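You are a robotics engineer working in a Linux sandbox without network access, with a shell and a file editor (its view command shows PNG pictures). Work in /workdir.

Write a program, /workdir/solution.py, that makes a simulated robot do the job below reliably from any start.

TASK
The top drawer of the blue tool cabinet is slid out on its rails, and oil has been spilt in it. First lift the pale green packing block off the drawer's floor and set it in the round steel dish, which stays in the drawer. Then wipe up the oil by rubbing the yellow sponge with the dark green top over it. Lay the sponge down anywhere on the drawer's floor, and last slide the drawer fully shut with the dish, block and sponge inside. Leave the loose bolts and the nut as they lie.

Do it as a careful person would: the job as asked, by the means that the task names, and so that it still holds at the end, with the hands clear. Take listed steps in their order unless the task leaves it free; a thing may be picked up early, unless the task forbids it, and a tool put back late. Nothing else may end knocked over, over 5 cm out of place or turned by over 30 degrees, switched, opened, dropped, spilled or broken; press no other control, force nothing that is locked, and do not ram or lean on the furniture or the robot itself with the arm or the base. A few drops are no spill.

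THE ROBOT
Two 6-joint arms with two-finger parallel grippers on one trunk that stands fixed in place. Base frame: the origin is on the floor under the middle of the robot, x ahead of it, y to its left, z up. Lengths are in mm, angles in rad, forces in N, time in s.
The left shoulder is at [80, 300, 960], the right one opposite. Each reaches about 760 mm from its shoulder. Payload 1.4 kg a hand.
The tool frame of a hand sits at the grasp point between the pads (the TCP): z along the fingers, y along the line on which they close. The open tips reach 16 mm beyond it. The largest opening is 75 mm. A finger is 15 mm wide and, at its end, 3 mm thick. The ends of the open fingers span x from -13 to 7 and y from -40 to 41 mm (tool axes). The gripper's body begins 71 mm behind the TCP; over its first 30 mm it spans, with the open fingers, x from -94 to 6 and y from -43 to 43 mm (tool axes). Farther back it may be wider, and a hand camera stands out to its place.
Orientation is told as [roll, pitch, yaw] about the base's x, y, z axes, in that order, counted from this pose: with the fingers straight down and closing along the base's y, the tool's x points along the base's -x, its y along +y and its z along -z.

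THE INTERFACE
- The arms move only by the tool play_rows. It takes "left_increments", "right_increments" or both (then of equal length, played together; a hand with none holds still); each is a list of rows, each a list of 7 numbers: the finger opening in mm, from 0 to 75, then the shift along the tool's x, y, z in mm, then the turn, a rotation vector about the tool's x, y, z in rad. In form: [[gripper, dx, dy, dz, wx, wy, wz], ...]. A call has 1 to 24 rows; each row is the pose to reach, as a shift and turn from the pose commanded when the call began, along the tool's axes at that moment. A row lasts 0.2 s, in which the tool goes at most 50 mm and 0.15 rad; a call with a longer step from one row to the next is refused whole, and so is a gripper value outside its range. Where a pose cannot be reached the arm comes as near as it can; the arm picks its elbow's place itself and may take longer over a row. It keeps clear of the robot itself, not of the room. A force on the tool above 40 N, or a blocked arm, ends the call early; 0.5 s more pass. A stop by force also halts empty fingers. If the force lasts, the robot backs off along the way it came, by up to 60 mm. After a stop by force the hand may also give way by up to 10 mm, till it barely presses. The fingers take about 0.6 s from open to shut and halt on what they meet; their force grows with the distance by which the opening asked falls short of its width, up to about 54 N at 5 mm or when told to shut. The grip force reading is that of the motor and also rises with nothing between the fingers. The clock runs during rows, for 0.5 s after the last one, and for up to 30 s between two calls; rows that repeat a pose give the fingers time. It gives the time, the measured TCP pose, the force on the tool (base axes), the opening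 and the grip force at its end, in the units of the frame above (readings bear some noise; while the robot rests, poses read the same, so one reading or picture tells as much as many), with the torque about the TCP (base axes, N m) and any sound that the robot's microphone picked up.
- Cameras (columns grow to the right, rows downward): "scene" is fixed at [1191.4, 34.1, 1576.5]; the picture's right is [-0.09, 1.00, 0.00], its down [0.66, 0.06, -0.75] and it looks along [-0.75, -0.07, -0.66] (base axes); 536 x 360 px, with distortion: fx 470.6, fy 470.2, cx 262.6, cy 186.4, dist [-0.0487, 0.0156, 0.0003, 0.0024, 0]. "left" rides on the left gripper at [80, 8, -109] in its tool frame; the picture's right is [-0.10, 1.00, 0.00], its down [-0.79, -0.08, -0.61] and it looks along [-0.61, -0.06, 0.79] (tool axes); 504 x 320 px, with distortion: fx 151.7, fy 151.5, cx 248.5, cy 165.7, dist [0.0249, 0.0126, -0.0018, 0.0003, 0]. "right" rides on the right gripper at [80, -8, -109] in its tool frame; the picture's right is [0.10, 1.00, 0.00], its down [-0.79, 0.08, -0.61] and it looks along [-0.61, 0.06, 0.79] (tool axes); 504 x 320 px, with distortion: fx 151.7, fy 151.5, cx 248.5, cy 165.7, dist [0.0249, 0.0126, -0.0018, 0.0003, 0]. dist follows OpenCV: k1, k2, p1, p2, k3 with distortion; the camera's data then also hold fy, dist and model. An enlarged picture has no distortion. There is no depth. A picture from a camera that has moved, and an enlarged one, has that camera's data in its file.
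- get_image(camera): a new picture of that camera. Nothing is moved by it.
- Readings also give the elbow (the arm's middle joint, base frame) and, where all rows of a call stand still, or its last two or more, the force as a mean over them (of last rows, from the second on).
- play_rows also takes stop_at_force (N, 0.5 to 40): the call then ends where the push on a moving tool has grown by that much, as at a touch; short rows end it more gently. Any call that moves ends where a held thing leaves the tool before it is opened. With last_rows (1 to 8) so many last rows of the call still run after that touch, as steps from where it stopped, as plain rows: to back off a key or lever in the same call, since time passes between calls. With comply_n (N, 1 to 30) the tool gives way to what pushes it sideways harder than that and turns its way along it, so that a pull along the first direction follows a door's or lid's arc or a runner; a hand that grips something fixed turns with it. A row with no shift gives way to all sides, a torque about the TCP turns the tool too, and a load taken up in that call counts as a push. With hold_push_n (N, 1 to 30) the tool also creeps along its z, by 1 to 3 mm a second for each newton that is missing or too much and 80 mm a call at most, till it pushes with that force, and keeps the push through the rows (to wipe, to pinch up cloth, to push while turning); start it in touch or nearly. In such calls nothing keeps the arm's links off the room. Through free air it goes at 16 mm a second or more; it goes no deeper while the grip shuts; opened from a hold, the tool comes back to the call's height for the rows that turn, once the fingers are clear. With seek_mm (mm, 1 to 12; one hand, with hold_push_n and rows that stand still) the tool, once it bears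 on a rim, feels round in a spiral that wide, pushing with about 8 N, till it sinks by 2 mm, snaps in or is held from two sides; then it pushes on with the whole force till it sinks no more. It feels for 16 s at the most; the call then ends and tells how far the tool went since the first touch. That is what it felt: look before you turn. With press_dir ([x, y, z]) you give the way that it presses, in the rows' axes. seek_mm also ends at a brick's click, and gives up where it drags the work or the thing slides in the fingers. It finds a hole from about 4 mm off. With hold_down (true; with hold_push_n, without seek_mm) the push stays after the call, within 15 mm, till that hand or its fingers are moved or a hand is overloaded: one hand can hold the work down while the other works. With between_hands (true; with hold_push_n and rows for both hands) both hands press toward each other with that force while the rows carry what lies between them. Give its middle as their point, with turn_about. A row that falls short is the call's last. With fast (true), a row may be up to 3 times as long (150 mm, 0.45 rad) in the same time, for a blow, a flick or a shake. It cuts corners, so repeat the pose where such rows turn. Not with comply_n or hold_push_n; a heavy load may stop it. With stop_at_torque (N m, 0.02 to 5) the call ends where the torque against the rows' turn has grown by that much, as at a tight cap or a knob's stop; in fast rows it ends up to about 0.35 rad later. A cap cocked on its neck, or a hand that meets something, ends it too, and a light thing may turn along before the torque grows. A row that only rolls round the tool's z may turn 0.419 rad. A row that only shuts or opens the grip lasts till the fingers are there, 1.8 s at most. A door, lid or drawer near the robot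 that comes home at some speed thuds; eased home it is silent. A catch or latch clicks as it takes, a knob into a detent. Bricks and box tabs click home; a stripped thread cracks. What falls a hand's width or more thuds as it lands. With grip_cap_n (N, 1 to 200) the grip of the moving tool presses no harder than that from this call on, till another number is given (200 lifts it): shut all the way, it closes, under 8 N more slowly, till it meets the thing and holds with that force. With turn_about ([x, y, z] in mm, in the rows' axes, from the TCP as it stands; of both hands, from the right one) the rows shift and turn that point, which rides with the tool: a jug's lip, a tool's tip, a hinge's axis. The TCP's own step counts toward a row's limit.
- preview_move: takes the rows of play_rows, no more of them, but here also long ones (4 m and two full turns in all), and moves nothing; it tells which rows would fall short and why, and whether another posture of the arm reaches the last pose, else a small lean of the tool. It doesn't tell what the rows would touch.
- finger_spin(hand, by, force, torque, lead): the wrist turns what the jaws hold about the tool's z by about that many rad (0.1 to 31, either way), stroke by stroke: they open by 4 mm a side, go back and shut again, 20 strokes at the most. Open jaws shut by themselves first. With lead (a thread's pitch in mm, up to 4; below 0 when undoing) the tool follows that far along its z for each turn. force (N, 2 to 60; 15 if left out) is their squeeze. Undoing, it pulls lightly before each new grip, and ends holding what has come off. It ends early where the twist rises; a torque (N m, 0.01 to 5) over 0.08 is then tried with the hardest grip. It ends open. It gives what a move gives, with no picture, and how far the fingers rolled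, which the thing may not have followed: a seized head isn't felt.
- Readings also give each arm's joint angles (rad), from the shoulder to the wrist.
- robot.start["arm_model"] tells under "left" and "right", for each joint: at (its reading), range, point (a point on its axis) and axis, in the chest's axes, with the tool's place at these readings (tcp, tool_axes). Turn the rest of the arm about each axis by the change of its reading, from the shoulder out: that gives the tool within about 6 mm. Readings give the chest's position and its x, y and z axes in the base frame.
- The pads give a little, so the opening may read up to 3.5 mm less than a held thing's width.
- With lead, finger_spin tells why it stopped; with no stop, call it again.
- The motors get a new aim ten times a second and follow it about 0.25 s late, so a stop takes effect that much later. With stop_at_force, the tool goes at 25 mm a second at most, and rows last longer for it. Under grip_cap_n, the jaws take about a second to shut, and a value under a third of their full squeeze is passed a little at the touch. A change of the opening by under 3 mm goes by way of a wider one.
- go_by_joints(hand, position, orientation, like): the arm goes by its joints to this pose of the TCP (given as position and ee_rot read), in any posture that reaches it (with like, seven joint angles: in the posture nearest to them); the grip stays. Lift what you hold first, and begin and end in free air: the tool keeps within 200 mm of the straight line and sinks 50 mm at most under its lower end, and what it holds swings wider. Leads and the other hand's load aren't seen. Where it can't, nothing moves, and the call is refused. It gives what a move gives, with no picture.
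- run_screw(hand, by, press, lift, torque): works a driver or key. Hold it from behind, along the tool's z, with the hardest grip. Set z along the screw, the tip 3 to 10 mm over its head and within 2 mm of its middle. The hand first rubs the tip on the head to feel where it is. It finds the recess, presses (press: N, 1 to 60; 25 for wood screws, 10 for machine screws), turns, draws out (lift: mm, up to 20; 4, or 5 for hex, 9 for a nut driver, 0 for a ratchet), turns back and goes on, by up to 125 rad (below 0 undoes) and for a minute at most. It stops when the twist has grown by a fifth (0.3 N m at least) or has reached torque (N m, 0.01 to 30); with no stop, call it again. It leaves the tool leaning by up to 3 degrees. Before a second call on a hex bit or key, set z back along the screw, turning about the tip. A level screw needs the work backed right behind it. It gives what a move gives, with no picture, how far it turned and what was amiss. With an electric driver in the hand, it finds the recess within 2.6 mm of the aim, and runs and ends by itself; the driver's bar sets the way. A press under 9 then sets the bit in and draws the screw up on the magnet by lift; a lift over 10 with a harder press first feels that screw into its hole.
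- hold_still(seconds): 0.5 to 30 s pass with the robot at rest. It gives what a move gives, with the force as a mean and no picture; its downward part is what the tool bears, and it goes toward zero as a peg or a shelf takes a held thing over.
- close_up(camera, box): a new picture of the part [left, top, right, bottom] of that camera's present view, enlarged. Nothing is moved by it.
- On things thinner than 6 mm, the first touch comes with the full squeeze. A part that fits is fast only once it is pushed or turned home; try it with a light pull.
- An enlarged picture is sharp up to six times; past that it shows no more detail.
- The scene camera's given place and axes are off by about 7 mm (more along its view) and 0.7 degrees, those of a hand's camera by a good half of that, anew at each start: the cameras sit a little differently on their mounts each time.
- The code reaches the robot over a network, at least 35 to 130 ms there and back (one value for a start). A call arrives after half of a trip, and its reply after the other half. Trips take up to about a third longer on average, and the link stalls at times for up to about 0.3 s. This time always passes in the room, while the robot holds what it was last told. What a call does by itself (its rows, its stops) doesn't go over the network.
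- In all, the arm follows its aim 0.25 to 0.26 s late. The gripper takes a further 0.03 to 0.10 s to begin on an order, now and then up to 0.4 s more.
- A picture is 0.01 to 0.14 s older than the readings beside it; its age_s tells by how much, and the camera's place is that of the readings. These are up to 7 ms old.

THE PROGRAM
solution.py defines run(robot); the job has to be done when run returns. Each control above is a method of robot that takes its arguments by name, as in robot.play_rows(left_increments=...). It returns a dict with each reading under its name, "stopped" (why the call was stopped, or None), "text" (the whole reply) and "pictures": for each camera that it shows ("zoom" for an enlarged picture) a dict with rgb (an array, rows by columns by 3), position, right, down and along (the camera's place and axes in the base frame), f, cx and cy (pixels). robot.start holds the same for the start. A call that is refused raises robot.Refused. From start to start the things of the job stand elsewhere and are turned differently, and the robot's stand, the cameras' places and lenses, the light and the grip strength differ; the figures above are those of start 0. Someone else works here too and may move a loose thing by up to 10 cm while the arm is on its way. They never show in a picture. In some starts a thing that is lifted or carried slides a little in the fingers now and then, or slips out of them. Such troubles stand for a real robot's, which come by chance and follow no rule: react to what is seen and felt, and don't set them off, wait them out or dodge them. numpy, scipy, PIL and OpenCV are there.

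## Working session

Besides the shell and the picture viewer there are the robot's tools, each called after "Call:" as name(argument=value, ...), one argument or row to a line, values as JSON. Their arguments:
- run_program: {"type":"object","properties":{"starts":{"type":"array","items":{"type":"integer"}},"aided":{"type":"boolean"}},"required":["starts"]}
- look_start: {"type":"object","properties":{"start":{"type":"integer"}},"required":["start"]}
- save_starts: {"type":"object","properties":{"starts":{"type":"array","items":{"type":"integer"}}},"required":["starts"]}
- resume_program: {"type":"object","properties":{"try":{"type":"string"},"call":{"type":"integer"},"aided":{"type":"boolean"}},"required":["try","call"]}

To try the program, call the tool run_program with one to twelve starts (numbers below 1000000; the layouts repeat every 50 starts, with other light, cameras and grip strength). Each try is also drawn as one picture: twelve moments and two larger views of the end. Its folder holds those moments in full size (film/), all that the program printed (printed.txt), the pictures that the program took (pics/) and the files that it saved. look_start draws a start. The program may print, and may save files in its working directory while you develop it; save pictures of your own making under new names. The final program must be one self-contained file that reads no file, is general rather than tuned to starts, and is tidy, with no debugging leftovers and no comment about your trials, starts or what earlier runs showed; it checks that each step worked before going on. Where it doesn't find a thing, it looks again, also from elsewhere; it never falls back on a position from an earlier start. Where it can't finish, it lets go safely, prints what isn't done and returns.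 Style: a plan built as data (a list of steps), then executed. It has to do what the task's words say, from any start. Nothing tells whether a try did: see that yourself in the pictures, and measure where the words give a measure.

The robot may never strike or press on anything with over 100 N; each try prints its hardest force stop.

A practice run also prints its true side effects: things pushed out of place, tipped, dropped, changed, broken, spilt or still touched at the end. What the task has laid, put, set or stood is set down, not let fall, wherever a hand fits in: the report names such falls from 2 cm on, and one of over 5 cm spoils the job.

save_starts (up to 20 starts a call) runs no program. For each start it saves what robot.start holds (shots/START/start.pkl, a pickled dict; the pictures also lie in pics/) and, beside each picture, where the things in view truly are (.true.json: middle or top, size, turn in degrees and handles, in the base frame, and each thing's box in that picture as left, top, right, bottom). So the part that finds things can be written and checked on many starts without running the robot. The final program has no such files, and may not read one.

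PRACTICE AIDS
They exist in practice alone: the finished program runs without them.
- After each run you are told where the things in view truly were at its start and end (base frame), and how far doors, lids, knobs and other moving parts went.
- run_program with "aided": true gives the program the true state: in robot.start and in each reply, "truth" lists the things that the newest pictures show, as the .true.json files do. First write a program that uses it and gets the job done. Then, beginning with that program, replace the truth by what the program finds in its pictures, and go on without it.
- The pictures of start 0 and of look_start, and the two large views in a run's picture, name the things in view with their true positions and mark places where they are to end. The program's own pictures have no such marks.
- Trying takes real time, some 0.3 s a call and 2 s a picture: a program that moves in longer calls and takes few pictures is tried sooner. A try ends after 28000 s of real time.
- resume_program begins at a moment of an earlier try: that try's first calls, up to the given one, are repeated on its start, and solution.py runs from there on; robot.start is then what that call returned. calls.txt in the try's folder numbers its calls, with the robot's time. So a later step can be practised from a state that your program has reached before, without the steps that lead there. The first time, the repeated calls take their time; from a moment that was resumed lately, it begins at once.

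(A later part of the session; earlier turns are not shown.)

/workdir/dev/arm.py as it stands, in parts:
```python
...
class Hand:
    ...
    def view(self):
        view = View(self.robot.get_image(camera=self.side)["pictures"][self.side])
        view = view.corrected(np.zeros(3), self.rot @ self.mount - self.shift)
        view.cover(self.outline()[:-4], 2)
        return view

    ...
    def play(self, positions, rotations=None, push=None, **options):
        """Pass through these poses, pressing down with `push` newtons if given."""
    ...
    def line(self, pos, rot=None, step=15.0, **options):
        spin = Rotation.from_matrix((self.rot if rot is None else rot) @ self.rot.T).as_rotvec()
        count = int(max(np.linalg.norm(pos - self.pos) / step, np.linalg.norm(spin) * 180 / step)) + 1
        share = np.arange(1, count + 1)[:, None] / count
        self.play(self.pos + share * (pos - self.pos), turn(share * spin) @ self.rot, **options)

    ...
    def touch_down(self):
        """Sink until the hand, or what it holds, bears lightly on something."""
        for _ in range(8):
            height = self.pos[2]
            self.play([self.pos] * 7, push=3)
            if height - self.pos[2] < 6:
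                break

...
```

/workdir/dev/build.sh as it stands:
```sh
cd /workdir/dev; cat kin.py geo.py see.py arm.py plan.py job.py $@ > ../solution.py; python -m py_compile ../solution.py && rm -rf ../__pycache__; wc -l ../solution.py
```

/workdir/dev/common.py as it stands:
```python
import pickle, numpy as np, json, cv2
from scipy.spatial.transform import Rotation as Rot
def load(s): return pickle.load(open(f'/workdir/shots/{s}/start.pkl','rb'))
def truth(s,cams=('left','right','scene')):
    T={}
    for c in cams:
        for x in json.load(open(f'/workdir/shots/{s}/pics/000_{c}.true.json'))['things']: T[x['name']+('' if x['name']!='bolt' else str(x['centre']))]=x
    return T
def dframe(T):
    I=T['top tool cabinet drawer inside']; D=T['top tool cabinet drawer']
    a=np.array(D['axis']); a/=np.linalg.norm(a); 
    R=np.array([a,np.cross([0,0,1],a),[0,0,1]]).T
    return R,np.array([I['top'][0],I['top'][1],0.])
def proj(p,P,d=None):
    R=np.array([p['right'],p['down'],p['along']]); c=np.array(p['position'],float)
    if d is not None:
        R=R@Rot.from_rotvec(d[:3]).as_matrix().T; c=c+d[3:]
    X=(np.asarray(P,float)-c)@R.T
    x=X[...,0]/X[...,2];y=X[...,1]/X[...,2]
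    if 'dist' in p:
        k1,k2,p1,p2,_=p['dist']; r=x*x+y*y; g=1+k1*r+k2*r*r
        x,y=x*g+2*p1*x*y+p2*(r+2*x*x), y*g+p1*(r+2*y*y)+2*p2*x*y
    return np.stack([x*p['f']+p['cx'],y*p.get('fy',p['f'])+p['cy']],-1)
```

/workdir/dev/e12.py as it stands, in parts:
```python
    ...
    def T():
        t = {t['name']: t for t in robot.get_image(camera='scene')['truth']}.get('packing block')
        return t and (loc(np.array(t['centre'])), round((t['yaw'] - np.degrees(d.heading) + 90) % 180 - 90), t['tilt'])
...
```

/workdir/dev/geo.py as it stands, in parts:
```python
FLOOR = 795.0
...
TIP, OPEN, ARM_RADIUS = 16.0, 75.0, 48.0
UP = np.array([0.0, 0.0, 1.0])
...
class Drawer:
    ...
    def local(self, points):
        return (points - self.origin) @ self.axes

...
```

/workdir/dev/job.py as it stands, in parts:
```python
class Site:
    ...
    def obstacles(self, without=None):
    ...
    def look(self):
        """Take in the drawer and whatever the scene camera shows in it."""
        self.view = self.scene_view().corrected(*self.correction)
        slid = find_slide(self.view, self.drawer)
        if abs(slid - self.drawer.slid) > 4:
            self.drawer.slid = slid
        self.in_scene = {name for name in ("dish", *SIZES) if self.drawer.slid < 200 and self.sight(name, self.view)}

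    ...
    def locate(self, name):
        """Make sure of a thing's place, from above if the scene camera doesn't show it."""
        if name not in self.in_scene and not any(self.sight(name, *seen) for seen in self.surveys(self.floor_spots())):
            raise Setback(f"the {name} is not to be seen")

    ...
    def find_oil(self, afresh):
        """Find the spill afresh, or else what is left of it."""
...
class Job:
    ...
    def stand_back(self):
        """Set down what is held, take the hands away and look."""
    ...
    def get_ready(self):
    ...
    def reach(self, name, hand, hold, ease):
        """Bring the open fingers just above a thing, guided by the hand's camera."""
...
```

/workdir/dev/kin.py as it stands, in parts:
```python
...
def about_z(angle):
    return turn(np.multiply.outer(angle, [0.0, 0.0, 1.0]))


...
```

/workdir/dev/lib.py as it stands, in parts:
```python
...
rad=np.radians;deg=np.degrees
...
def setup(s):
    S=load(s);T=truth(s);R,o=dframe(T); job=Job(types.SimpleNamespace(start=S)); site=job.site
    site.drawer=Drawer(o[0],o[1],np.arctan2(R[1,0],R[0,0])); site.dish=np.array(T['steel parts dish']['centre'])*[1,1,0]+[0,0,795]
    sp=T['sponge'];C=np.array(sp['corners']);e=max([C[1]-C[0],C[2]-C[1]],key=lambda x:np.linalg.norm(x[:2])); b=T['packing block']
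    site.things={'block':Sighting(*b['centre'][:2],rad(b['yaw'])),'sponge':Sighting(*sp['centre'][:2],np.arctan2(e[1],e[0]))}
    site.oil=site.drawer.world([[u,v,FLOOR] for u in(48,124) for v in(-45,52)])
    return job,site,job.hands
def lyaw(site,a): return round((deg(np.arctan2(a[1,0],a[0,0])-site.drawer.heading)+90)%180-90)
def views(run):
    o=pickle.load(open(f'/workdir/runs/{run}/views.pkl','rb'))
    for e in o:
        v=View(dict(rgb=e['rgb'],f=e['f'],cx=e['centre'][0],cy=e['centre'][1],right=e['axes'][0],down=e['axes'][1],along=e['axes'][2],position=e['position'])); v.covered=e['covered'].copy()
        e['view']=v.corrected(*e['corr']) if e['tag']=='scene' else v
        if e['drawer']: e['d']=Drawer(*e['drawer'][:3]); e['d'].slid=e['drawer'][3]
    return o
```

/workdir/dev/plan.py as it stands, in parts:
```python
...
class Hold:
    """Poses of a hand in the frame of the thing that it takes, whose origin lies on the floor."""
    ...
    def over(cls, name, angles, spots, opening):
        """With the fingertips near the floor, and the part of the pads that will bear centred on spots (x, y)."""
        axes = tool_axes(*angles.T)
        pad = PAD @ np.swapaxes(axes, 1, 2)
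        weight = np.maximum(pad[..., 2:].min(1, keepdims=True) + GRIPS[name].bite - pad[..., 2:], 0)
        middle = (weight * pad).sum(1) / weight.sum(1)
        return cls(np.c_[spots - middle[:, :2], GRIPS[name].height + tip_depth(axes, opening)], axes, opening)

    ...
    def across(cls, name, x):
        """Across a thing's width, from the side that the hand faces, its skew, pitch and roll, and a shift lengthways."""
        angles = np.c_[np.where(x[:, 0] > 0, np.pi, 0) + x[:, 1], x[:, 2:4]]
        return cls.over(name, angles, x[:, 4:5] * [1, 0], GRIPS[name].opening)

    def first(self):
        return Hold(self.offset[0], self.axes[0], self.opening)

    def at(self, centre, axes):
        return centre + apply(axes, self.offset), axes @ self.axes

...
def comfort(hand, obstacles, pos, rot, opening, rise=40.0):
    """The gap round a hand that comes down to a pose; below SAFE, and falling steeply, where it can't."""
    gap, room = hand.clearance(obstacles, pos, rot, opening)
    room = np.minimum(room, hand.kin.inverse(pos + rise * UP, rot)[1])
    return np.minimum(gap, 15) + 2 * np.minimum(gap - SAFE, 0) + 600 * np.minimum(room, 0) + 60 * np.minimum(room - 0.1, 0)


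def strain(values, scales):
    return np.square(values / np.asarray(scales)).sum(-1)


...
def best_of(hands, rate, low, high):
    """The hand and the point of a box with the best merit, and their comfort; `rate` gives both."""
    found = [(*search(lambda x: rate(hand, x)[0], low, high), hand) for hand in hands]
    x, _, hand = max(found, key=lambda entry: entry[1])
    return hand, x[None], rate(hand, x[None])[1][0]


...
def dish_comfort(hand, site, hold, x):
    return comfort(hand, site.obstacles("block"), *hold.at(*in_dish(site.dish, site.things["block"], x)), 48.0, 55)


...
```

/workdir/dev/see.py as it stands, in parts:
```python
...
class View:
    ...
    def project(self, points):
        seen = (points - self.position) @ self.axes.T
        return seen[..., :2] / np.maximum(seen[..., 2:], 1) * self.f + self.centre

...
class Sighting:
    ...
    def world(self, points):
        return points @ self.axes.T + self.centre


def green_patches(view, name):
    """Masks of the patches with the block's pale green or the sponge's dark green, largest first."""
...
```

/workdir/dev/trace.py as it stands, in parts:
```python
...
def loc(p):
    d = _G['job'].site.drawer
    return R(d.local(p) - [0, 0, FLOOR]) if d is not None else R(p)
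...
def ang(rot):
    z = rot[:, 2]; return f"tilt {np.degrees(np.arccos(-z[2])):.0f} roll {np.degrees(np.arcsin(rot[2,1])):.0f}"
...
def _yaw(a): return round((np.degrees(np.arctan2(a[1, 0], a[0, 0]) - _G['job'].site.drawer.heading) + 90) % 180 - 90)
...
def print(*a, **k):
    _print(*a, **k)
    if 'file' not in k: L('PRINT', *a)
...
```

Call:
run_program(
  starts=[27,39],
  aided=true,
)

```text
start 27: the program crashed; ended at 102 s after 58 calls; force stops 0; side effects: sponge was laid on the spill, not wiped over it; shim block was dragged, not carried; picture: runs/024_start27/film.png
truly, at the start (base frame, mm): packing block middle [510.0, 146.0, 803.0], turned -74.0 degrees; steel parts dish middle [672.0, 193.0, 816.0], turned 21.0 degrees; sponge middle [358.0, -148.0, 811.0]; top tool cabinet drawer inside top [563.0, -11.0, 795.0], turned -135.0 degrees; top tool cabinet drawer middle [492.0, 60.0, 838.0], slid to 375.0 (shut 0.0, open 375.0); bolt middle [454.0, -207.0, 803.0], turned -106.0 degrees; nut middle [573.0, -90.0, 799.0], turned -115.0 degrees
truly, at the end (base frame, mm): packing block middle [459.0, 108.0, 803.0], turned -69.0 degrees; steel parts dish middle [672.0, 193.0, 816.0], turned 21.0 degrees; sponge middle [358.0, -148.0, 811.0]; top tool cabinet drawer inside top [563.0, -11.0, 795.0], turned -135.0 degrees; top tool cabinet drawer middle [492.0, 60.0, 838.0], slid to 375.0 (shut 0.0, open 375.0); nut middle [573.0, -90.0, 799.0], turned -115.0 degrees; bolt middle [454.0, -207.0, 803.0], turned -106.0 degrees; index card middle [870.0, -92.0, 961.0], turned -135.0 degrees
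truly, parts that move: top tool cabinet drawer slides from 0 (shut) to 375 (open) mm: 375 at the start, 375 to 375 on the way, 375 at the end
([159, -75, 8], -30, 0)
the hand's camera doesn't show the block
the hand's camera doesn't show the block
no hand has room to take the block
oil 1501
Traceback (most recent call last):
  File "solution.py", line 1380, in run
    if plan_block_hold(job.hands, site)[2] < 5: job.bring_out('block'); job.stand_back(); site.locate('block'); print(T())
                                                ~~~~~~~~~~~~~^^^^^^^^^
  File "solution.py", line 1160, in bring_out
    self.take(name, plan, PINCHES[name].force)
    ~~~~~~~~~^^^^^^^^^^^^^^^^^^^^^^^^^^^^^^^^^
  File "solution.py", line 1137, in take
    pos, rot = self.reach(name, *plan)
               ~~~~~~~~~~^^^^^^^^^^^^^
  File "solution.py", line 1131, in reach
    if self.resight(name, 18) < 2.5:
       ~~~~~~~~~~~~^^^^^^^^^^
  File "solution.py", line 1109, in resight
    raise Setback(f"the {name} is no longer where it was")
<run_path>.Setback: the block is no longer where it was

During handling of the above exception, another exception occurred:

Traceback (most recent call last):
  File "solution.py", line 1390, in run
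    except Setback as e: print(str(e)[:60], out)
                                            ^^^
UnboundLocalError: cannot access local variable 'out' where it is not associated with a value

start 39: the program ran to its end; ended at 289 s after 175 calls; force stops 0; side effects: sponge was laid on the spill, not wiped over it; picture: runs/024_start39/film.png
truly, at the start (base frame, mm): packing block middle [436.0, -53.0, 803.0], turned 15.0 degrees; steel parts dish middle [387.0, 120.0, 816.0], turned 34.0 degrees; sponge middle [636.0, -231.0, 811.0]; top tool cabinet drawer inside top [577.0, -3.0, 795.0], turned -45.0 degrees; top tool cabinet drawer middle [506.0, -74.0, 838.0], slid to 375.0 (shut 0.0, open 375.0); index card middle [658.0, 304.0, 961.0], turned -45.0 degrees; rubber stamp middle [707.0, 467.0, 997.0], turned -45.0 degrees
truly, at the end (base frame, mm): packing block middle [588.0, 61.0, 803.0], turned 46.0 degrees; steel parts dish middle [389.0, 122.0, 816.0], turned 34.0 degrees; sponge middle [639.0, -228.0, 811.0]; top tool cabinet drawer inside top [579.0, 0.0, 795.0], turned -45.0 degrees; top tool cabinet drawer middle [508.0, -72.0, 838.0], slid to 371.7 (shut 0.0, open 375.0); index card middle [658.0, 304.0, 961.0], turned -45.0 degrees; bolt middle [574.0, 120.0, 803.0], turned -31.0 degrees; rubber stamp middle [707.0, 467.0, 997.0], turned -45.0 degrees
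truly, parts that move: top tool cabinet drawer slides from 0 (shut) to 375 (open) mm: 375 at the start, 371.7 to 375 on the way, 371.7 at the end
([128, -61, 8], -31, 0)
block 0.0 3 r tilt 0 roll -0 spot [0, 0] e 15 hand moved [-31, -18, 0] 0 [] -> ([97, -74, 8], -33, 0)
block 0.0 8 l tilt 8 roll 0 spot [0, 0] e 15 hand moved [-42, -8, 0] 0 [] -> ([53, -83, 8], -33, 0)
block 20.0 5 l tilt 20 roll 0 spot [0, 0] e 15 hand moved [-37, 15, -1] 0.5 [] -> ([16, -63, 8], -22, 0)
oil 1489
right tilt 32 roll -0
the block is no longer where it was [(0, np.float64(0.1), 38.3, 38.1), (4, np.float64(3.6), 38.0, 37.3), (-4, np.float64(-4.1), 36.3, 33.3), (8, np.float64(7.7), 36.9, 33.0), (-8, np.float64(-8.3), 0.0, 0.0)]
no hand has room to take the sponge
```

```bash
cd /workdir/dev; cat > g2.py <<'E'
from lib import *
import json
U=np.arange(150,-111,-20);V=np.arange(-150,131,20);P=np.arange(-55,56,5)
def usable(site,H,yaws):
    out=np.full((len(yaws),len(U),len(V)),-99.)
    C=site.drawer.world(np.stack(np.meshgrid(U,V,[FLOOR],indexing='ij'),-1).reshape(-1,3)); ob=site.obstacles('block')
    for h in H:
        for side in(-1,1):
            for p in P:
                hold=Hold.across('block',np.array([[side,0,rad(p),0,0]])).first()
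                X=np.array([[t,a,b,0,0] for t in np.linspace(-3.1,3.1,32) for a,b in((0,0),(0,.2),(0,-.2))]); 
                w=dish_comfort(h,site,hold,X).max()
                if w<4: continue
                for i,y in enumerate(yaws):
                    A=about_z(site.drawer.heading+rad(y)); pos,rot=hold.at(C,np.tile(A,(len(C),1,1)))
                    out[i]=np.maximum(out[i],np.minimum(w,comfort(h,ob,pos,rot,54.)).reshape(len(U),len(V)))
    return out
for s in map(int,sys.argv[1:]):
    job,site,H=setup(s); b=site.things['block']; site.things.pop('sponge'); print('start',s,site.drawer.local(b.centre).round()[:2],lyaw(site,b.axes),'dish',site.drawer.local(site.dish).round()[:2],'  yaws -35 -15 0 15 35 60 90 -60; columns v=-150..130')
    o=usable(site,H,[-35,-15,0,15,35,60,90,-60])
    for i,u in enumerate(U[:11]): print(f'{u:4d}',' '.join(''.join('#' if e>11 else '+' if e>5 else '.' for e in r) for r in o[:,i]))
E
(OMP_NUM_THREADS=1 python g2.py 39 8 10 > a.txt &  OMP_NUM_THREADS=1 python g2.py 27 26 35 > b.txt; wait); cat a.txt b.txt
```

```text
start 39 [135. -64.] -30 dish [  47. -221.]   yaws -35 -15 0 15 35 60 90 -60; columns v=-150..130
 150 ............... ............... .++............ ....++......... ............... .....+++++++... ............... ...............
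 130 ............... ............... ..#+........... .++##.......... +++...++....... .++++##++++.... +############## .++............
 110 ............... ............... ..++........... ..+#+.......... .+####++....... +#####+++++.... .############## ..+++..........
  90 ............... ...+........... ..+#........... ..+#........... ..####+........ .#######++..... .+############+ ..+############
  70 ...+........... +..##.......... +..#........... ...+........... ..+###+...++... .+#####+++..... .+#####++++++.. ..+############
  50 ...#######+++.. +..+##......... #..#........... #..+........... ...###++....... ..######++..... .+#####+..+.... ..+############
  30 ...############ ...+###++++.... #..#++++....... #..##++++...... +.+#######+.... ..+####++...... .+#####...+.... ..#####+#######
  10 ..+############ ...############ ...#########+++ +..#########+.. +.+#####+...... ..+####++...... ..####+...+.... .#####+++###+++
 -10 .############++ ..+##########++ ..+#########++. ...#######++... ..####+........ ..+###++....... .+####+..++.... +#####+..++....
 -30 ##########+++.. +##########++.. .+########++... ..+#####++..... ..#++.......... ..####++....... .####+++++..... ######+..+.....
 -50 #####+#++...... ########+++.... #######+++..... +#+##++........ ............... .#++........... +######+++..... ######...+.....
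start 8 [156. -62.] -44 dish [ 125. -210.]   yaws -35 -15 0 15 35 60 90 -60; columns v=-150..130
 150 ............... ............... +...+.......... +...+#+........ ......++++..... ............... ............... ...............
 130 ............... ............... +...#.......... +...##+........ ....+####+..... .......+####+.. ..###########++ ...............
 110 ............... ...+........... +..+#+......... #...##......... +...#####...... ...+########... ..###########+. ..+##+.........
  90 ..++........... ...+........... +..###......... #..+##......... #..+####+...... ...########+... ..###########+. .+########+++++
  70 .+###+......... ..##++++....... ..+###+........ ..+##+......... ...#####....... ..+########+... ..###########+. .#############+
  50 ########+...... .####+##+...... .+####+........ ..###+......... ..+####+....... ..+#######+.... .+###########.. +############++
  30 ############+++ #######++...... #######........ +####.......... .#####+++...... .+########+.... .###########+.. ############+..
  10 ###########+++. #########+++++. ########+++++.. ######+++++.... ######......... #########+..... ############+.. ############+..
 -10 ##########+.... ########+++.... ######+++++.... #####+++....... #####.......... #########+..... ############... ############+..
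 -30 ##########+.... ########+...... ######+........ ####+.......... ###+........... ########+...... ###########+... ############...
 -50 ##########+.... ########+...... ######+........ ####+.......... ##+............ ###++.......... ###########.... ###########+...
start 10 [147. -80.] 3 dish [  86. -225.]   yaws -35 -15 0 15 35 60 90 -60; columns v=-150..130
 150 ............... ............... ............... ............... ............... ......+++++++.. ............... ...............
 130 ............... ............... ............... ............... ............... ...+#+#####+... .############## ..#++..........
 110 ............... ............... ............... ............... ............... .+#######+..... .############## ..#####++......
  90 ............... ............... ............... ............... ............... ..######....... .############## ..#############
  70 ..+#+++........ ............... ............... ............... +..#++.+#++.... ..####+........ .+###########++ ..#############
  50 ..+#######+++.. ...+++......... ............... ...++.......... ..+####+#+..... ..###+......... ..+#++++++++... .+#############
  30 .+############# ..+#####+++.... ..+###+++...... ..+####++...... ..#######+..... ..#+........... ............... .#####+########
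  10 +############## .+############# ..##########++. ..#########+... ..#####++...... .+............. ............... .####+..#####++
 -10 ###+++########+ ++###########+. .###########+.. .+########+.... .#####+........ ............... ............... .+###....##++..
 -30 ###...+#####+.. #+++########+.. +#########++... ########++..... +###++......... ............... ............... .........+.....
 -50 ###...+##++.... #...#####++.... ..######++..... ######++....... #+++........... ............... ............... ...............
start 27 [148. -74.] -29 dish [  67. -221.]   yaws -35 -15 0 15 35 60 90 -60; columns v=-150..130
 150 ............... ............... ............... ............... ............... ............... ............... ...............
 130 ............... ............... ............... ............... ............... ............... .############## ...............
 110 ............... ............... ............... ............... ............... ............... .+############# ...............
  90 ............... ............... ............... ............... ............... .+############# .+############# ......++#######
  70 ............... ............... ............... ............... ............... ..############# ..+++++++++.... ........#######
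  50 ......+++++++++ ............... ............... ............... ...++++++++++++ ..############# ............... .........+#####
  30 .....########## ......+++++++++ ............... ....+++++++++++ ..+############ ..############# ............... ...........++##
  10 ......+######## ...+########### ...############ ...############ ..############# ..+###########+ ............... .............++
 -10 .......++###### ....+########## ...############ ..+############ ..############# ....+++++++++.. ............... ...............
 -30 ..........++### .....++######## ...++########## ..+############ ..++########### ............... ............... ...............
 -50 .............++ .......+++##### .....++######## ....++######### .....++++++++++ ............... ............... ...............
start 26 [157. -71.] 36 dish [ 101. -226.]   yaws -35 -15 0 15 35 60 90 -60; columns v=-150..130
 150 ............... ............... ............... ............... ............... ............... ............... ...............
 130 ............... ............... ............... ............... ............... ............... .+++++++++++.++ ...............
 110 ............... ............... ............... ............... ............... ............... ............... ...............
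  90 ............... ............... ............... ............... ............... ..+++++++++++++ ............... .........++++++
  70 ............... ............... ............... ............... ............... ..##########++. ............... ..........++###
  50 ............... ............... ............... ............... ............... ..++++++++++... ............... .............++
  30 ......++++##### ............... ............... ............... ..++##########+ ............... ............... ...............
  10 .........++++++ ....+++++###### ...+++++####### ..++++######### ..+++++++++++++ ............... ............... ...............
 -10 ............... .......++++++++ .....++++++++++ ....+++++++++++ ............... ............... ............... ...............
 -30 ............... ............... ..........++++. ............... ............... ............... ............... ...............
 -50 ............... ............... ............... ............... ............... ............... ............... ...............
start 35 [146. -52.] 24 dish [ 124. -185.]   yaws -35 -15 0 15 35 60 90 -60; columns v=-150..130
 150 ............... ............... ............... ............... ............... ............... ............... ...............
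 130 ............... ............... ............... ............... ............... ............... ............... ...............
 110 ............... ............... ............... ............... ............... ............... ............... ...............
  90 ............... ............... ............... ............... ............... ............... ............... ...............
  70 ............... ............... ............... ............... ............... ............... ............... ...............
  50 ............... ............... ............... ............... ............... ............... ............... ...............
  30 ............... ............... ............... ............... ............... ............... ............... ...............
  10 ............... ............... ............... ............... ............... ............... ............... ...............
 -10 ............... ............... ............... ............... ............... ............... ............... ...............
 -30 ............... ............... ............... ............... ............... ............... ............... ...............
 -50 ............... ............... ............... ............... ............... ............... ............... ...............
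```

```bash
cd /workdir/dev; cat > g3.py <<'E'
from lib import *
for s in range(50):
    job,site,H=setup(s); T=truth(s); sp=T['sponge']; C=site.drawer.local(np.array([[*c[:2],0] for c in sp['corners']])); b=site.things['sponge']
    m=max(C[:,0].max()-201,C[:,1].max()-300)
    if m>-8: print(s,site.drawer.local(b.centre)[:2].round(),lyaw(site,b.axes),'over',round(m),C[:,:2].round().astype(int).tolist(),{k:v for k,v in sp.items() if k in('size','foot_top_z','tilt')})
E
python g3.py; for r in 015_start18 016_start1 016_start18; do echo $r; head -c 900 ../runs/$r/printed.txt; done; ls ../runs/016_start18
```

```text
1 [159. 200.] 33 over 20 [[105, 198], [139, 150], [221, 203], [178, 250]] {}
9 [167. 201.] -74 over 4 [[126, 235], [151, 149], [205, 161], [184, 252]] {}
12 [ 37. 242.] -63 over -4 [[-10, 268], [31, 188], [84, 216], [43, 296]] {}
18 [127. 256.] 62 over 10 [[80, 231], [133, 202], [175, 281], [122, 310]] {}
27 [ 48. 242.] 51 over -4 [[-4, 227], [42, 188], [100, 258], [53, 296]] {}
29 [ 96. 266.] 27 over 13 [[42, 272], [69, 219], [149, 260], [122, 313]] {}
37 [133. 255.] 55 over 9 [[83, 235], [133, 201], [184, 274], [134, 309]] {}
41 [174. 223.] 72 over 20 [[134, 187], [193, 173], [221, 260], [156, 274]] {}
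43 [132. 255.] 32 over 5 [[78, 257], [110, 206], [186, 254], [155, 305]] {}
015_start18
75 [ 23. -10.] [12.6, 0.0, 5.1, 36.1, 22.3]
mover [0. 0.]
  shut 200 [-0.1, -1, 0.1] hand [-1. -2.  7.] sponge [-1.  0.  1.] -10 8.7 51.2 [-2.8  0.1  2.2] 375.0
  pull hand [  2. -16.   1.] sponge [-0. -4.  0.] -6 8.0 45.5 [ 4.4 -3.4  0.8] 375.0
  pull hand [  6. -34.   8.] sponge [  4. -13.   3.] 0 8.0 46.0 [16.2 -3.9 -2.6] 375.0
  pull hand [  3. -53.  17.] sponge [  4. -21.   9.] 1 8.0 45.8 [  7.9 -21.4  -5.8] 375.0
    stopped in row 9 (right hand): the arm was blocked; the c
  pull hand [  4. -56.  24.] sponge [  4. -21.  13.] 1 7.6 45.2 [ 16.2 -18.3  -5.7] 375.0
    stopped in row 8 (right hand): the arm was blocked; the c
    stopped in row 9 (right hand): the arm was blocked; the c
    stopped in row 9 (right hand): the arm was blocked; the c
    stopped in row 9 (right hand): the arm was blocked; the c
    stopped in row 9 (right hand): the arm was blocked; the c
    stopped in 016_start1
75 [ 29. -18.] [10.8, 0.0, 6.0, 36.3, 26.1]
mover [0. 0.]
[[221.0, 203.0, 29.0], [178.0, 250.0, 4.0], [139.0, 149.0, 29.0], [105.0, 198.0, 28.0]]
0 15 5 0.0 hand [131. 165. 830.] A,B [[221.0, 203.0, 29.0], [180.0, 254.0, 28.0]] 8.8 [16. -4.  1.] 374.9
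20 15 5 0.0 hand [143. 143. 829.] A,B [[222.0, 203.0, 29.0], [168.0, 245.0, 4.0]] 8.7 [-8.  4. -0.] 374.8
40 15 5 2.0 hand [162. 114. 836.] A,B [[221.0, 202.0, 29.0], [166.0, 111.0, 21.0]] 8.5 [14.  6. -2.] 374.7
0 15 5 0.0 hand [129. 146. 834.] A,B [[221.0, 203.0, 29.0], [170.0, 246.0, 28.0]] 8.5 [13. -0.  1.] 373.7
-30 15 5 0.0 hand [102. 192. 827.] A,B [[221.0, 203.0, 29.0], [192.0, 257.0, 29.0]] 8.3 [ 4. -4.  2.] 359.3
    stopped in row 6 (right hand): the force on the tool pass
-55 15 5 9.0 hand [117. 233. 828.] A,B [[205.0, 193.0, 17.0], [200.0, 258.0, 17.0]] 8.2 [-12.  -5.   2.] 359.2
-75 10 5 24.0 hand [135. 255. 850.] A,B [[221.0,016_start18
75 [ 23. -10.] [12.6, 0.0, 5.1, 36.1, 22.3]
mover [0. 0.]
[[122.0, 310.0, 29.0], [175.0, 281.0, 4.0], [133.0, 202.0, 4.0], [80.0, 231.0, 29.0]]
0 15 5 0.0 hand [114. 208. 827.] A,B [[122.0, 310.0, 29.0], [175.0, 276.0, 29.0]] 8.7 [-10.   5.   2.] 375.0
20 15 5 0.0 hand [141. 203. 830.] A,B [[122.0, 310.0, 28.0], [182.0, 286.0, 9.0]] 8.7 [ 8. -1.  0.] 375.0
40 15 5 28.0 hand [156. 208. 831.] A,B [[122.0, 310.0, 28.0], [185.0, 296.0, 12.0]] 8.4 [15. -2.  0.] 375.0
0 15 5 0.0 hand [132. 206. 827.] A,B [[122.0, 310.0, 28.0], [180.0, 284.0, 7.0]] 8.7 [ 5. -0.  1.] 375.0
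-30 15 5 0.0 hand [ 72. 221. 828.] A,B [[129.0, 310.0, 9.0], [156.0, 259.0, 27.0]] 8.7 [15. -5.  3.] 374.9
    stopped in row 16 (right hand): the force on the tool pas
-55 15 5 0.0 hand [ 27. 251. 839.] A,B [[139.0, 304.0, 9.0], [40.0, 286.0, 15.0]] 8.7 [13. -7.  3.] 350.3
-75 10 5 20.0 hand [ 15. 262. 837.] A,B [[139.0, 304.calls.txt
film
film.png
out.pkl
pics
printed.txt
solution.py
```

```bash
cd /workdir/dev; cat vv.py | head -12; grep -B1 "find block None" ../runs/022_start12/log.txt ../runs/022_start35/log.txt ../runs/022_start26/log.txt ../runs/024_start27/log.txt| grep view; grep -B1 "find sponge None" ../runs/023_start40/log.txt | grep view;  grep "play" ../runs/022_start26/log.txt | awk -F'[][]' '{t=$2+0; if((t>=186&&t<=257)) print}' | cut -c1-100 | awk 'NR<4||NR>19'
```

```text
import pickle,sys,cv2,numpy as np,glob
ims=[]
for a in sys.argv[1:]:
    run,sel=a.split(':'); o=pickle.load(open(glob.glob(f'/workdir/runs/{run}/views.pkl')[0],'rb'))
    for i in ([int(i) for i in sel.split(',')] if sel else range(len(o))):
        e=o[i]; im=e['rgb'][:,:,::-1]
        if e['tag']!='scene': im=im[20:260,72:432]
        im=cv2.resize(im,(480,320)); cv2.putText(im,f"{run} {i} {e['tag']} t{e['t']:.0f}",(4,16),0,.5,(0,0,255),2); ims.append(im)
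while len(ims)%3: ims.append(ims[0]*0)
cv2.imwrite('/workdir/dev/v.png',np.vstack([np.hstack(ims[i:i+3]) for i in range(0,len(ims),3)]))
../runs/022_start12/log.txt-[99]  view 11 left
../runs/022_start12/log.txt-[120]  view 14 left
../runs/022_start35/log.txt-[139]  view 14 right
../runs/024_start27/log.txt-[40]  view 7 right
../runs/024_start27/log.txt-[70]  view 10 right
[33]  view 5 right
[189]    play r 6  {'grip_cap_n': 10} [30, 235, 30] err [-1, 2, 2] w 25.2 F [2, 0, 3] 
[191]    play r 3   [32, 235, 39] err [2, 1, -10] w 14.3 F [-7, -1, 0] 
[193]    play r 2   [31, 234, 48] err [1, 0, -1] w 10.4 F [2, 0, -2] 
[227]    play r 8   [70, -38, 58] err [-3, -3, 14] w 5.2 F [-11, -5, -1] 
[228]    play r 3   [73, -35, 45] err [0, 0, 1] w 5.2 F [-11, -5, 0] 
[230]    play r 4   [73, -36, 34] err [1, -1, 4] w 5.2 F [-2, 0, 2] 
[232]    play r 7 push  [74, -38, 29] err [1, -2, -5] w 5.2 F [-1, -1, 3] 
[235]    play r 12   [72, 41, 26] err [-1, -14, -3] w 5.2 F [7, 3, 2] 
[236]    play r 3   [75, 53, 31] err [4, 13, -15] w 5.2 F [-1, 0, -1] 
[237]    play r 3   [73, 48, 40] err [1, 7, -6] w 5.2 F [0, 0, -2] 
[238]    play r 2   [70, 41, 46] err [-2, 0, 0] w 5.2 F [2, -1, -1] 
[241]    play r 6   [97, 80, 45] err [-5, -5, 3] w 5.2 F [3, 1, -2] 
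[242]    play r 2   [103, 87, 42] err [1, 2, 0] w 5.2 F [-2, -2, -1] 
[243]    play r 2   [102, 85, 41] err [0, -1, 8] w 5.2 F [-3, -1, 1] 
[245]    play r 7 push  [103, 82, 28] err [1, -2, -13] w 5.2 F [-3, -2, 5] 
[247]    play r 7 push  [104, 81, 26] err [1, -1, -2] w 5.2 F [-4, -3, 5] 
[249]    play r 6  {'grip_cap_n': 200} [106, 82, 24] err [2, 1, -2] w 74.9 F [-1, -1, 4] 
[251]    play r 8   [107, 86, 56] err [1, 4, -18] w 74.9 F [4, 0, -3] 
[253]    play r 3   [105, 81, 76] err [-1, -1, 1] w 74.9 F [6, 1, 0] 
[257]    play r 17   [0, 401, 228] err [-1, -4, 4] w 74.9 F [2, 0, 2] 
```

```bash
cd /workdir/dev; python vv.py 022_start12:11,14 022_start35:14 024_start27:7 023_start40:5 022_start26:$(grep "view.*right" ../runs/022_start26/log.txt | awk -F'[][]' '{t=$2+0; if(t>=180&&t<=186) print $3}' | awk '{print $2}' | tail -1)
```

```text
Traceback (most recent call last):
  File "/workdir/dev/vv.py", line 4, in <module>
    run,sel=a.split(':'); o=pickle.load(open(glob.glob(f'/workdir/runs/{run}/views.pkl')[0],'rb'))
                                             ~~~~~~~~~~~~~~~~~~~~~~~~~~~~~~~~~~~~~~~~~~~^^^
IndexError: list index out of range
```

View /workdir/dev/v.png

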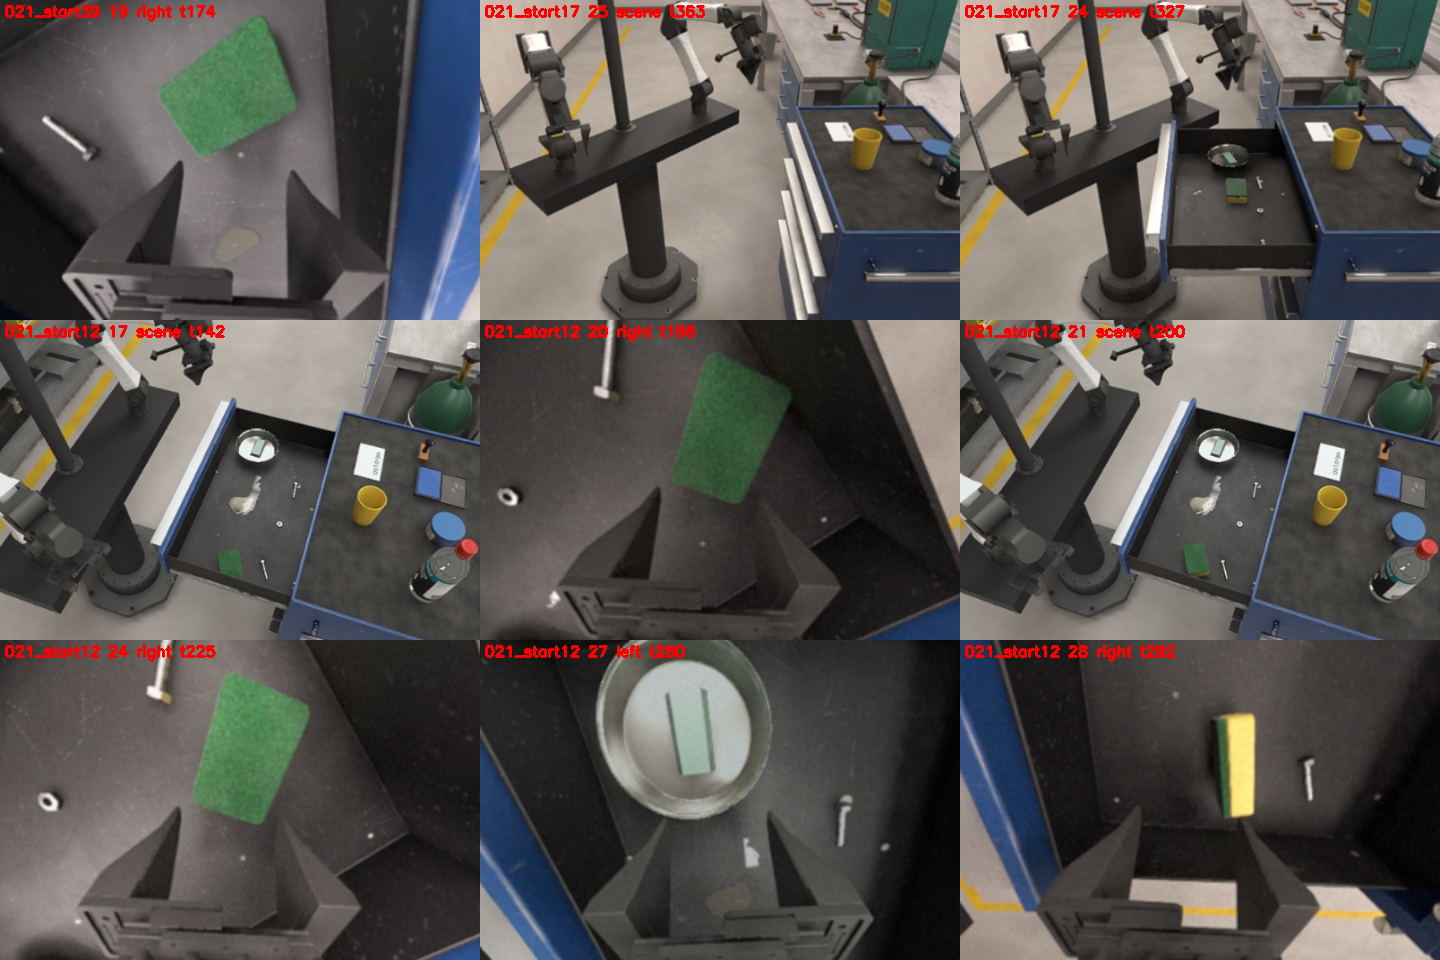

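```bash
cd /workdir/dev; python vv.py 022_start12:11,14 022_start35:14 && python -c "
import cv2; im=cv2.imread('/workdir/dev/v.png'); cv2.imwrite('/workdir/dev/v.png',cv2.resize(im,(1080,240)))"
```

```text
(no output)
```

View /workdir/dev/v.png

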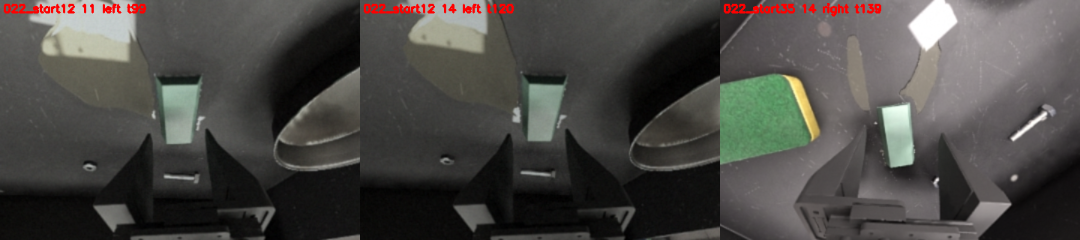

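```bash
cd /workdir/dev; cat > g4.py <<'E'
from lib import *
ims=[]
for run,i in (('022_start12',11),('022_start12',14),('022_start35',14)):
    e=views(run)[i]; v=e['view']; tint=v.blue+0.61*v.green; c=v.project(e['things']['block'][0]+8*UP).astype(int)
    ps=list(green_patches(v,'block')); print(run,[(p.sum(),np.median(v.green[p]).round(2)) for p in ps], v.green[c[1],c[0]].round(2),tint[c[1],c[0]].round(3),v.light[c[1],c[0]])
    for dx in range(-22,23,4): print(f"{v.green[c[1],c[0]+dx]:.2f}/{tint[c[1],c[0]+dx]:.2f}/{v.light[c[1],c[0]+dx]:.0f}",end=' ')
    print()
    im=v.rgb.copy(); m=np.any(ps,0) if ps else np.zeros(v.light.shape,bool); im[m&~ndimage.binary_erosion(m)]=(255,0,0); im[v.covered>0]//=2
    ims.append(cv2.resize(im[c[1]-50:c[1]+50,c[0]-50:c[0]+50,::-1],(300,300),interpolation=0))
cv2.imwrite('v.png',np.hstack(ims))
E
python g4.py
```

```text
022_start12 [(np.int64(2029), np.float32(0.15))] 0.11 0.026 135.28973
0.03/0.01/102 0.10/0.01/67 0.19/0.01/77 0.12/0.02/123 0.11/0.02/127 0.10/0.02/134 0.10/0.03/138 0.09/0.02/145 0.11/0.02/153 0.11/0.02/156 0.17/0.02/112 0.03/0.02/87 
022_start12 [(np.int64(1836), np.float32(0.15)), (np.int64(48), np.float32(0.28)), (np.int64(45), np.float32(0.26))] 0.07 0.008 134.74446
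0.03/0.04/167 0.02/0.04/96 0.20/0.03/53 0.13/0.02/92 0.08/0.02/130 0.08/0.02/133 0.08/0.01/137 0.08/0.02/141 0.09/0.01/144 0.09/0.03/149 0.12/0.03/138 0.05/0.01/76 
022_start35 [(np.int64(1778), np.float32(0.17))] 0.17 0.018 175.49573
-0.00/-0.01/58 0.07/-0.03/47 0.20/-0.02/60 0.18/0.01/171 0.17/0.02/171 0.18/0.02/176 0.17/0.01/176 0.18/0.01/178 0.20/0.01/180 0.13/0.02/124 0.00/-0.00/92 0.00/-0.00/95 
```

View /workdir/dev/v.png

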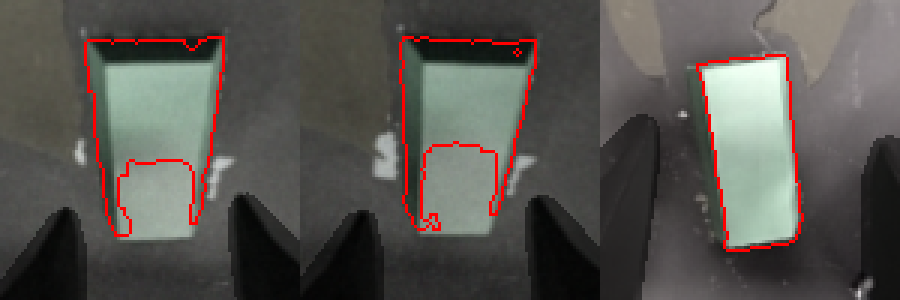

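```bash
cd /workdir/dev; cat > e13.py <<'E'

def run(robot):
    job = Job(robot); job.get_ready(); site = job.site; site.look(); d = site.drawer; zs = []
    def zoom():
        c = site.view.project(d.world([80, 20, FLOOR])); zs.append(cv2.resize(robot.close_up(camera='scene', box=[int(c[0]-60), int(c[1]-45), int(c[0]+60), int(c[1]+45)])['pictures']['zoom']['rgb'], (320, 240)))
    def press(opening, push, more):
        site.locate('sponge'); s = site.things['sponge']
        def holds(x):
            h = Hold.over('sponge', x[:, :3], x[:, 3:5], opening); h.offset[:, 2] += 16; return h
        def rate(hand, x):
            h = holds(x); ob = site.obstacles('sponge')
            e = np.min([comfort(hand, ob, *h.at(c, s.axes), opening) for c in [s.centre] + [d.world([*m, FLOOR]) for m in more]], 0)
            return e - strain(x[:, 1:], [0.5, 0.3 if opening < 5 else 0.1, 8, 4]), e
        span = np.array([np.pi, 1.0, 0.7, 18, 6]); hand, x, e = best_of(job.hands, rate, -span, span); hold = holds(x).first(); hold.opening = OPEN
        pos, rot = job.reach('sponge', hand, hold, e); hand.opening = opening
        hand.line(pos + 14 * UP, rot, step=5); hand.touch_down()
        if push > 3: hand.play([hand.pos] * 8, push=push)
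        z = hand.pos[2] - (2 if push > 3 else 5); zz = [round(z - pos[2] + 22)]
        for m in more:
            p, r = hold.at(d.world([*m, FLOOR]), s.axes); p[2] = z; hand.line(p, r, step=7); zz.append(round(hand.pos[2] - z))
        job.stand_back(); site.locate('sponge'); zoom()
        print(opening, push, hand.side[0], ang(rot), 'e', round(e), zz, more[-1], '->', loc(site.things['sponge'].centre), _yaw(site.things['sponge'].axes))
    try:
        site.find_oil(True); print('oil', len(site.oil)); zoom()
        press(30., 5, [(60, 130)])
        press(30., 3, [(70, 5), (70, 130)]); site.find_oil(False); print('oil', len(site.oil))
        press(30., 5, [(60, 50), (60, -10), (105, 5), (105, 50), (60, 50), (60, -10), (105, 5), (90, 130)]); site.find_oil(False); print('oil', len(site.oil))
    except Setback as e: print(str(e)[:60])
    cv2.imwrite('z.png', np.hstack(zs)[..., ::-1])
E
sh build.sh trace.py e13.py
```

```text
1378 ../solution.py
```

Call:
run_program(
  starts=[24,17],
)

```text
start 24: the program ran to its end; ended at 152 s after 82 calls; force stops 0; side effects: none; picture: runs/025_start24/film.png
truly, at the start (base frame, mm): packing block middle [425.0, -71.0, 803.0], turned 125.0 degrees; steel parts dish middle [377.0, 108.0, 816.0], turned 158.0 degrees; sponge middle [613.0, -158.0, 811.0]; top tool cabinet drawer inside top [577.0, -3.0, 795.0], turned -45.0 degrees; top tool cabinet drawer middle [506.0, -74.0, 838.0], slid to 375.0 (shut 0.0, open 375.0); bolt middle [568.0, 115.0, 803.0], turned -41.0 degrees; index card middle [658.0, 304.0, 961.0], turned -45.0 degrees; rubber stamp middle [707.0, 467.0, 997.0], turned -45.0 degrees
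truly, at the end (base frame, mm): packing block middle [425.0, -71.0, 803.0], turned 125.0 degrees; steel parts dish middle [377.0, 108.0, 816.0], turned 158.0 degrees; sponge middle [610.0, -109.0, 811.0]; top tool cabinet drawer inside top [577.0, -3.0, 795.0], turned -45.0 degrees; top tool cabinet drawer middle [506.0, -74.0, 838.0], slid to 374.9 (shut 0.0, open 375.0); index card middle [658.0, 304.0, 961.0], turned -45.0 degrees; rubber stamp middle [707.0, 467.0, 997.0], turned -45.0 degrees; bolt middle [568.0, 115.0, 803.0], turned -41.0 degrees
truly, parts that move: top tool cabinet drawer slides from 0 (shut) to 375 (open) mm: 375 at the start, 374.9 to 375 on the way, 374.9 at the end; argon valve turns from 0 (shut) to 120 (open) degrees: 0 at the start, 0 to 0 on the way, 0 at the end; second tool cabinet drawer slides from 0 (shut) to 375 (open) mm: 0 at the start, 0 to 0 on the way, 0 at the end
oil 1571
30.0 5 r tilt 39 roll 0 e 15 [21, 0] (60, 130) -> [73, 133, 0] -16
30.0 3 r tilt 36 roll 0 e 15 [21, 3, 2] (70, 130) -> [69, 101, 0] -10
oil 814
30.0 5 r tilt 37 roll 2 e 15 [20, 2, -21, -5, 7, 4, -10, 0, 11] (90, 130) -> [50, 95, 0] 5
oil 501

start 17: the program ran to its end; ended at 166 s after 92 calls; force stops 0; side effects: none; picture: runs/025_start17/film.png
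truly, at the start (base frame, mm): packing block middle [435.0, 1.0, 803.0], turned 148.0 degrees; steel parts dish middle [409.0, 214.0, 816.0], turned 54.0 degrees; sponge middle [689.0, -117.0, 811.0]; top tool cabinet drawer inside top [577.0, 68.0, 795.0], turned -45.0 degrees; top tool cabinet drawer middle [506.0, -3.0, 838.0], slid to 375.0 (shut 0.0, open 375.0); bolt middle [568.0, 185.0, 803.0], turned -41.0 degrees; index card middle [658.0, 375.0, 961.0], turned -45.0 degrees; nut middle [656.0, 78.0, 799.0], turned -25.0 degrees; second tool cabinet drawer middle [771.0, 262.0, 687.0], slid to 0.0 (shut 0.0, open 375.0); plastic cup middle [806.0, 240.0, 1010.0], turned -45.0 degrees
truly, at the end (base frame, mm): packing block middle [434.0, -2.0, 803.0], turned 145.0 degrees; steel parts dish middle [409.0, 214.0, 816.0], turned 54.0 degrees; sponge middle [581.0, -72.0, 811.0]; top tool cabinet drawer inside top [577.0, 68.0, 795.0], turned -45.0 degrees; top tool cabinet drawer middle [506.0, -3.0, 838.0], slid to 374.9 (shut 0.0, open 375.0); index card middle [658.0, 375.0, 961.0], turned -45.0 degrees; bolt middle [568.0, 185.0, 803.0], turned -41.0 degrees
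truly, parts that move: top tool cabinet drawer slides from 0 (shut) to 375 (open) mm: 375 at the start, 374.9 to 375 on the way, 374.9 at the end; second tool cabinet drawer slides from 0 (shut) to 375 (open) mm: 0 at the start, 0 to 0 on the way, 0 at the end; third tool cabinet drawer slides from 0 (shut) to 375 (open) mm: 0 at the start, 0 to 0 on the way, 0 at the end
oil 1741
30.0 5 r tilt 49 roll 6 e 13 [20, 2] (60, 130) -> [68, 135, 0] 74
30.0 3 r tilt 45 roll 1 e 15 [20, 3, 2] (70, 130) -> [76, 101, 0] 76
oil 465
30.0 5 r tilt 45 roll 3 e 11 [21, 3, 2, 3, 1, -3, -1, 2, -2] (90, 130) -> [96, 99, 0] 83
oil 166
```

```bash
cd /workdir/runs; python -c "
import cv2,numpy as np; cv2.imwrite('/workdir/dev/v.png',np.vstack([cv2.imread(f'025_start{s}/z.png') for s in (24,17)]))"; grep play 025_start24/log.txt | awk -F'[][]' '{t=$2+0; if(t>=118&&t<=145) print}' | cut -c1-90
```

```text
[118]    play r 7 push  [65, 96, 44] err [-2, 1, -7] w 30.4 F [0, 0, 3] 
[120]    play r 7 push  [63, 97, 42] err [-1, 1, -2] w 30.4 F [-1, 0, 5] 
[122]    play r 8 push  [63, 98, 39] err [-1, 2, -3] w 30.4 F [-2, 0, 6] 
[124]    play r 8   [56, 65, 39] err [-4, 22, 2] w 30.4 F [5, -1, 5] 
[128]    play r 12   [73, -39, 17] err [12, -23, -21] w 30.4 F [0, -1, 0] 
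[130]    play r 8   [107, -7, 32] err [2, -6, -5] w 30.4 F [6, 5, -1] 
[132]    play r 8   [108, 45, 44] err [2, 1, 7] w 30.4 F [3, 3, 0] 
[134]    play r 7   [61, 48, 42] err [0, 4, 4] w 30.4 F [-7, -5, -1] 
[136]    play r 10   [61, -19, 27] err [1, -2, -10] w 30.4 F [-5, -3, -1] 
[138]    play r 7   [105, -4, 37] err [-1, -3, 0] w 30.4 F [5, 5, -1] 
[143]    play r 19   [90, 125, 48] err [-1, 1, 11] w 30.4 F [-8, -2, 0] 
[145]    play r 8   [91, 124, 85] err [1, -1, -13] w 30.4 F [1, 0, -2] 
```

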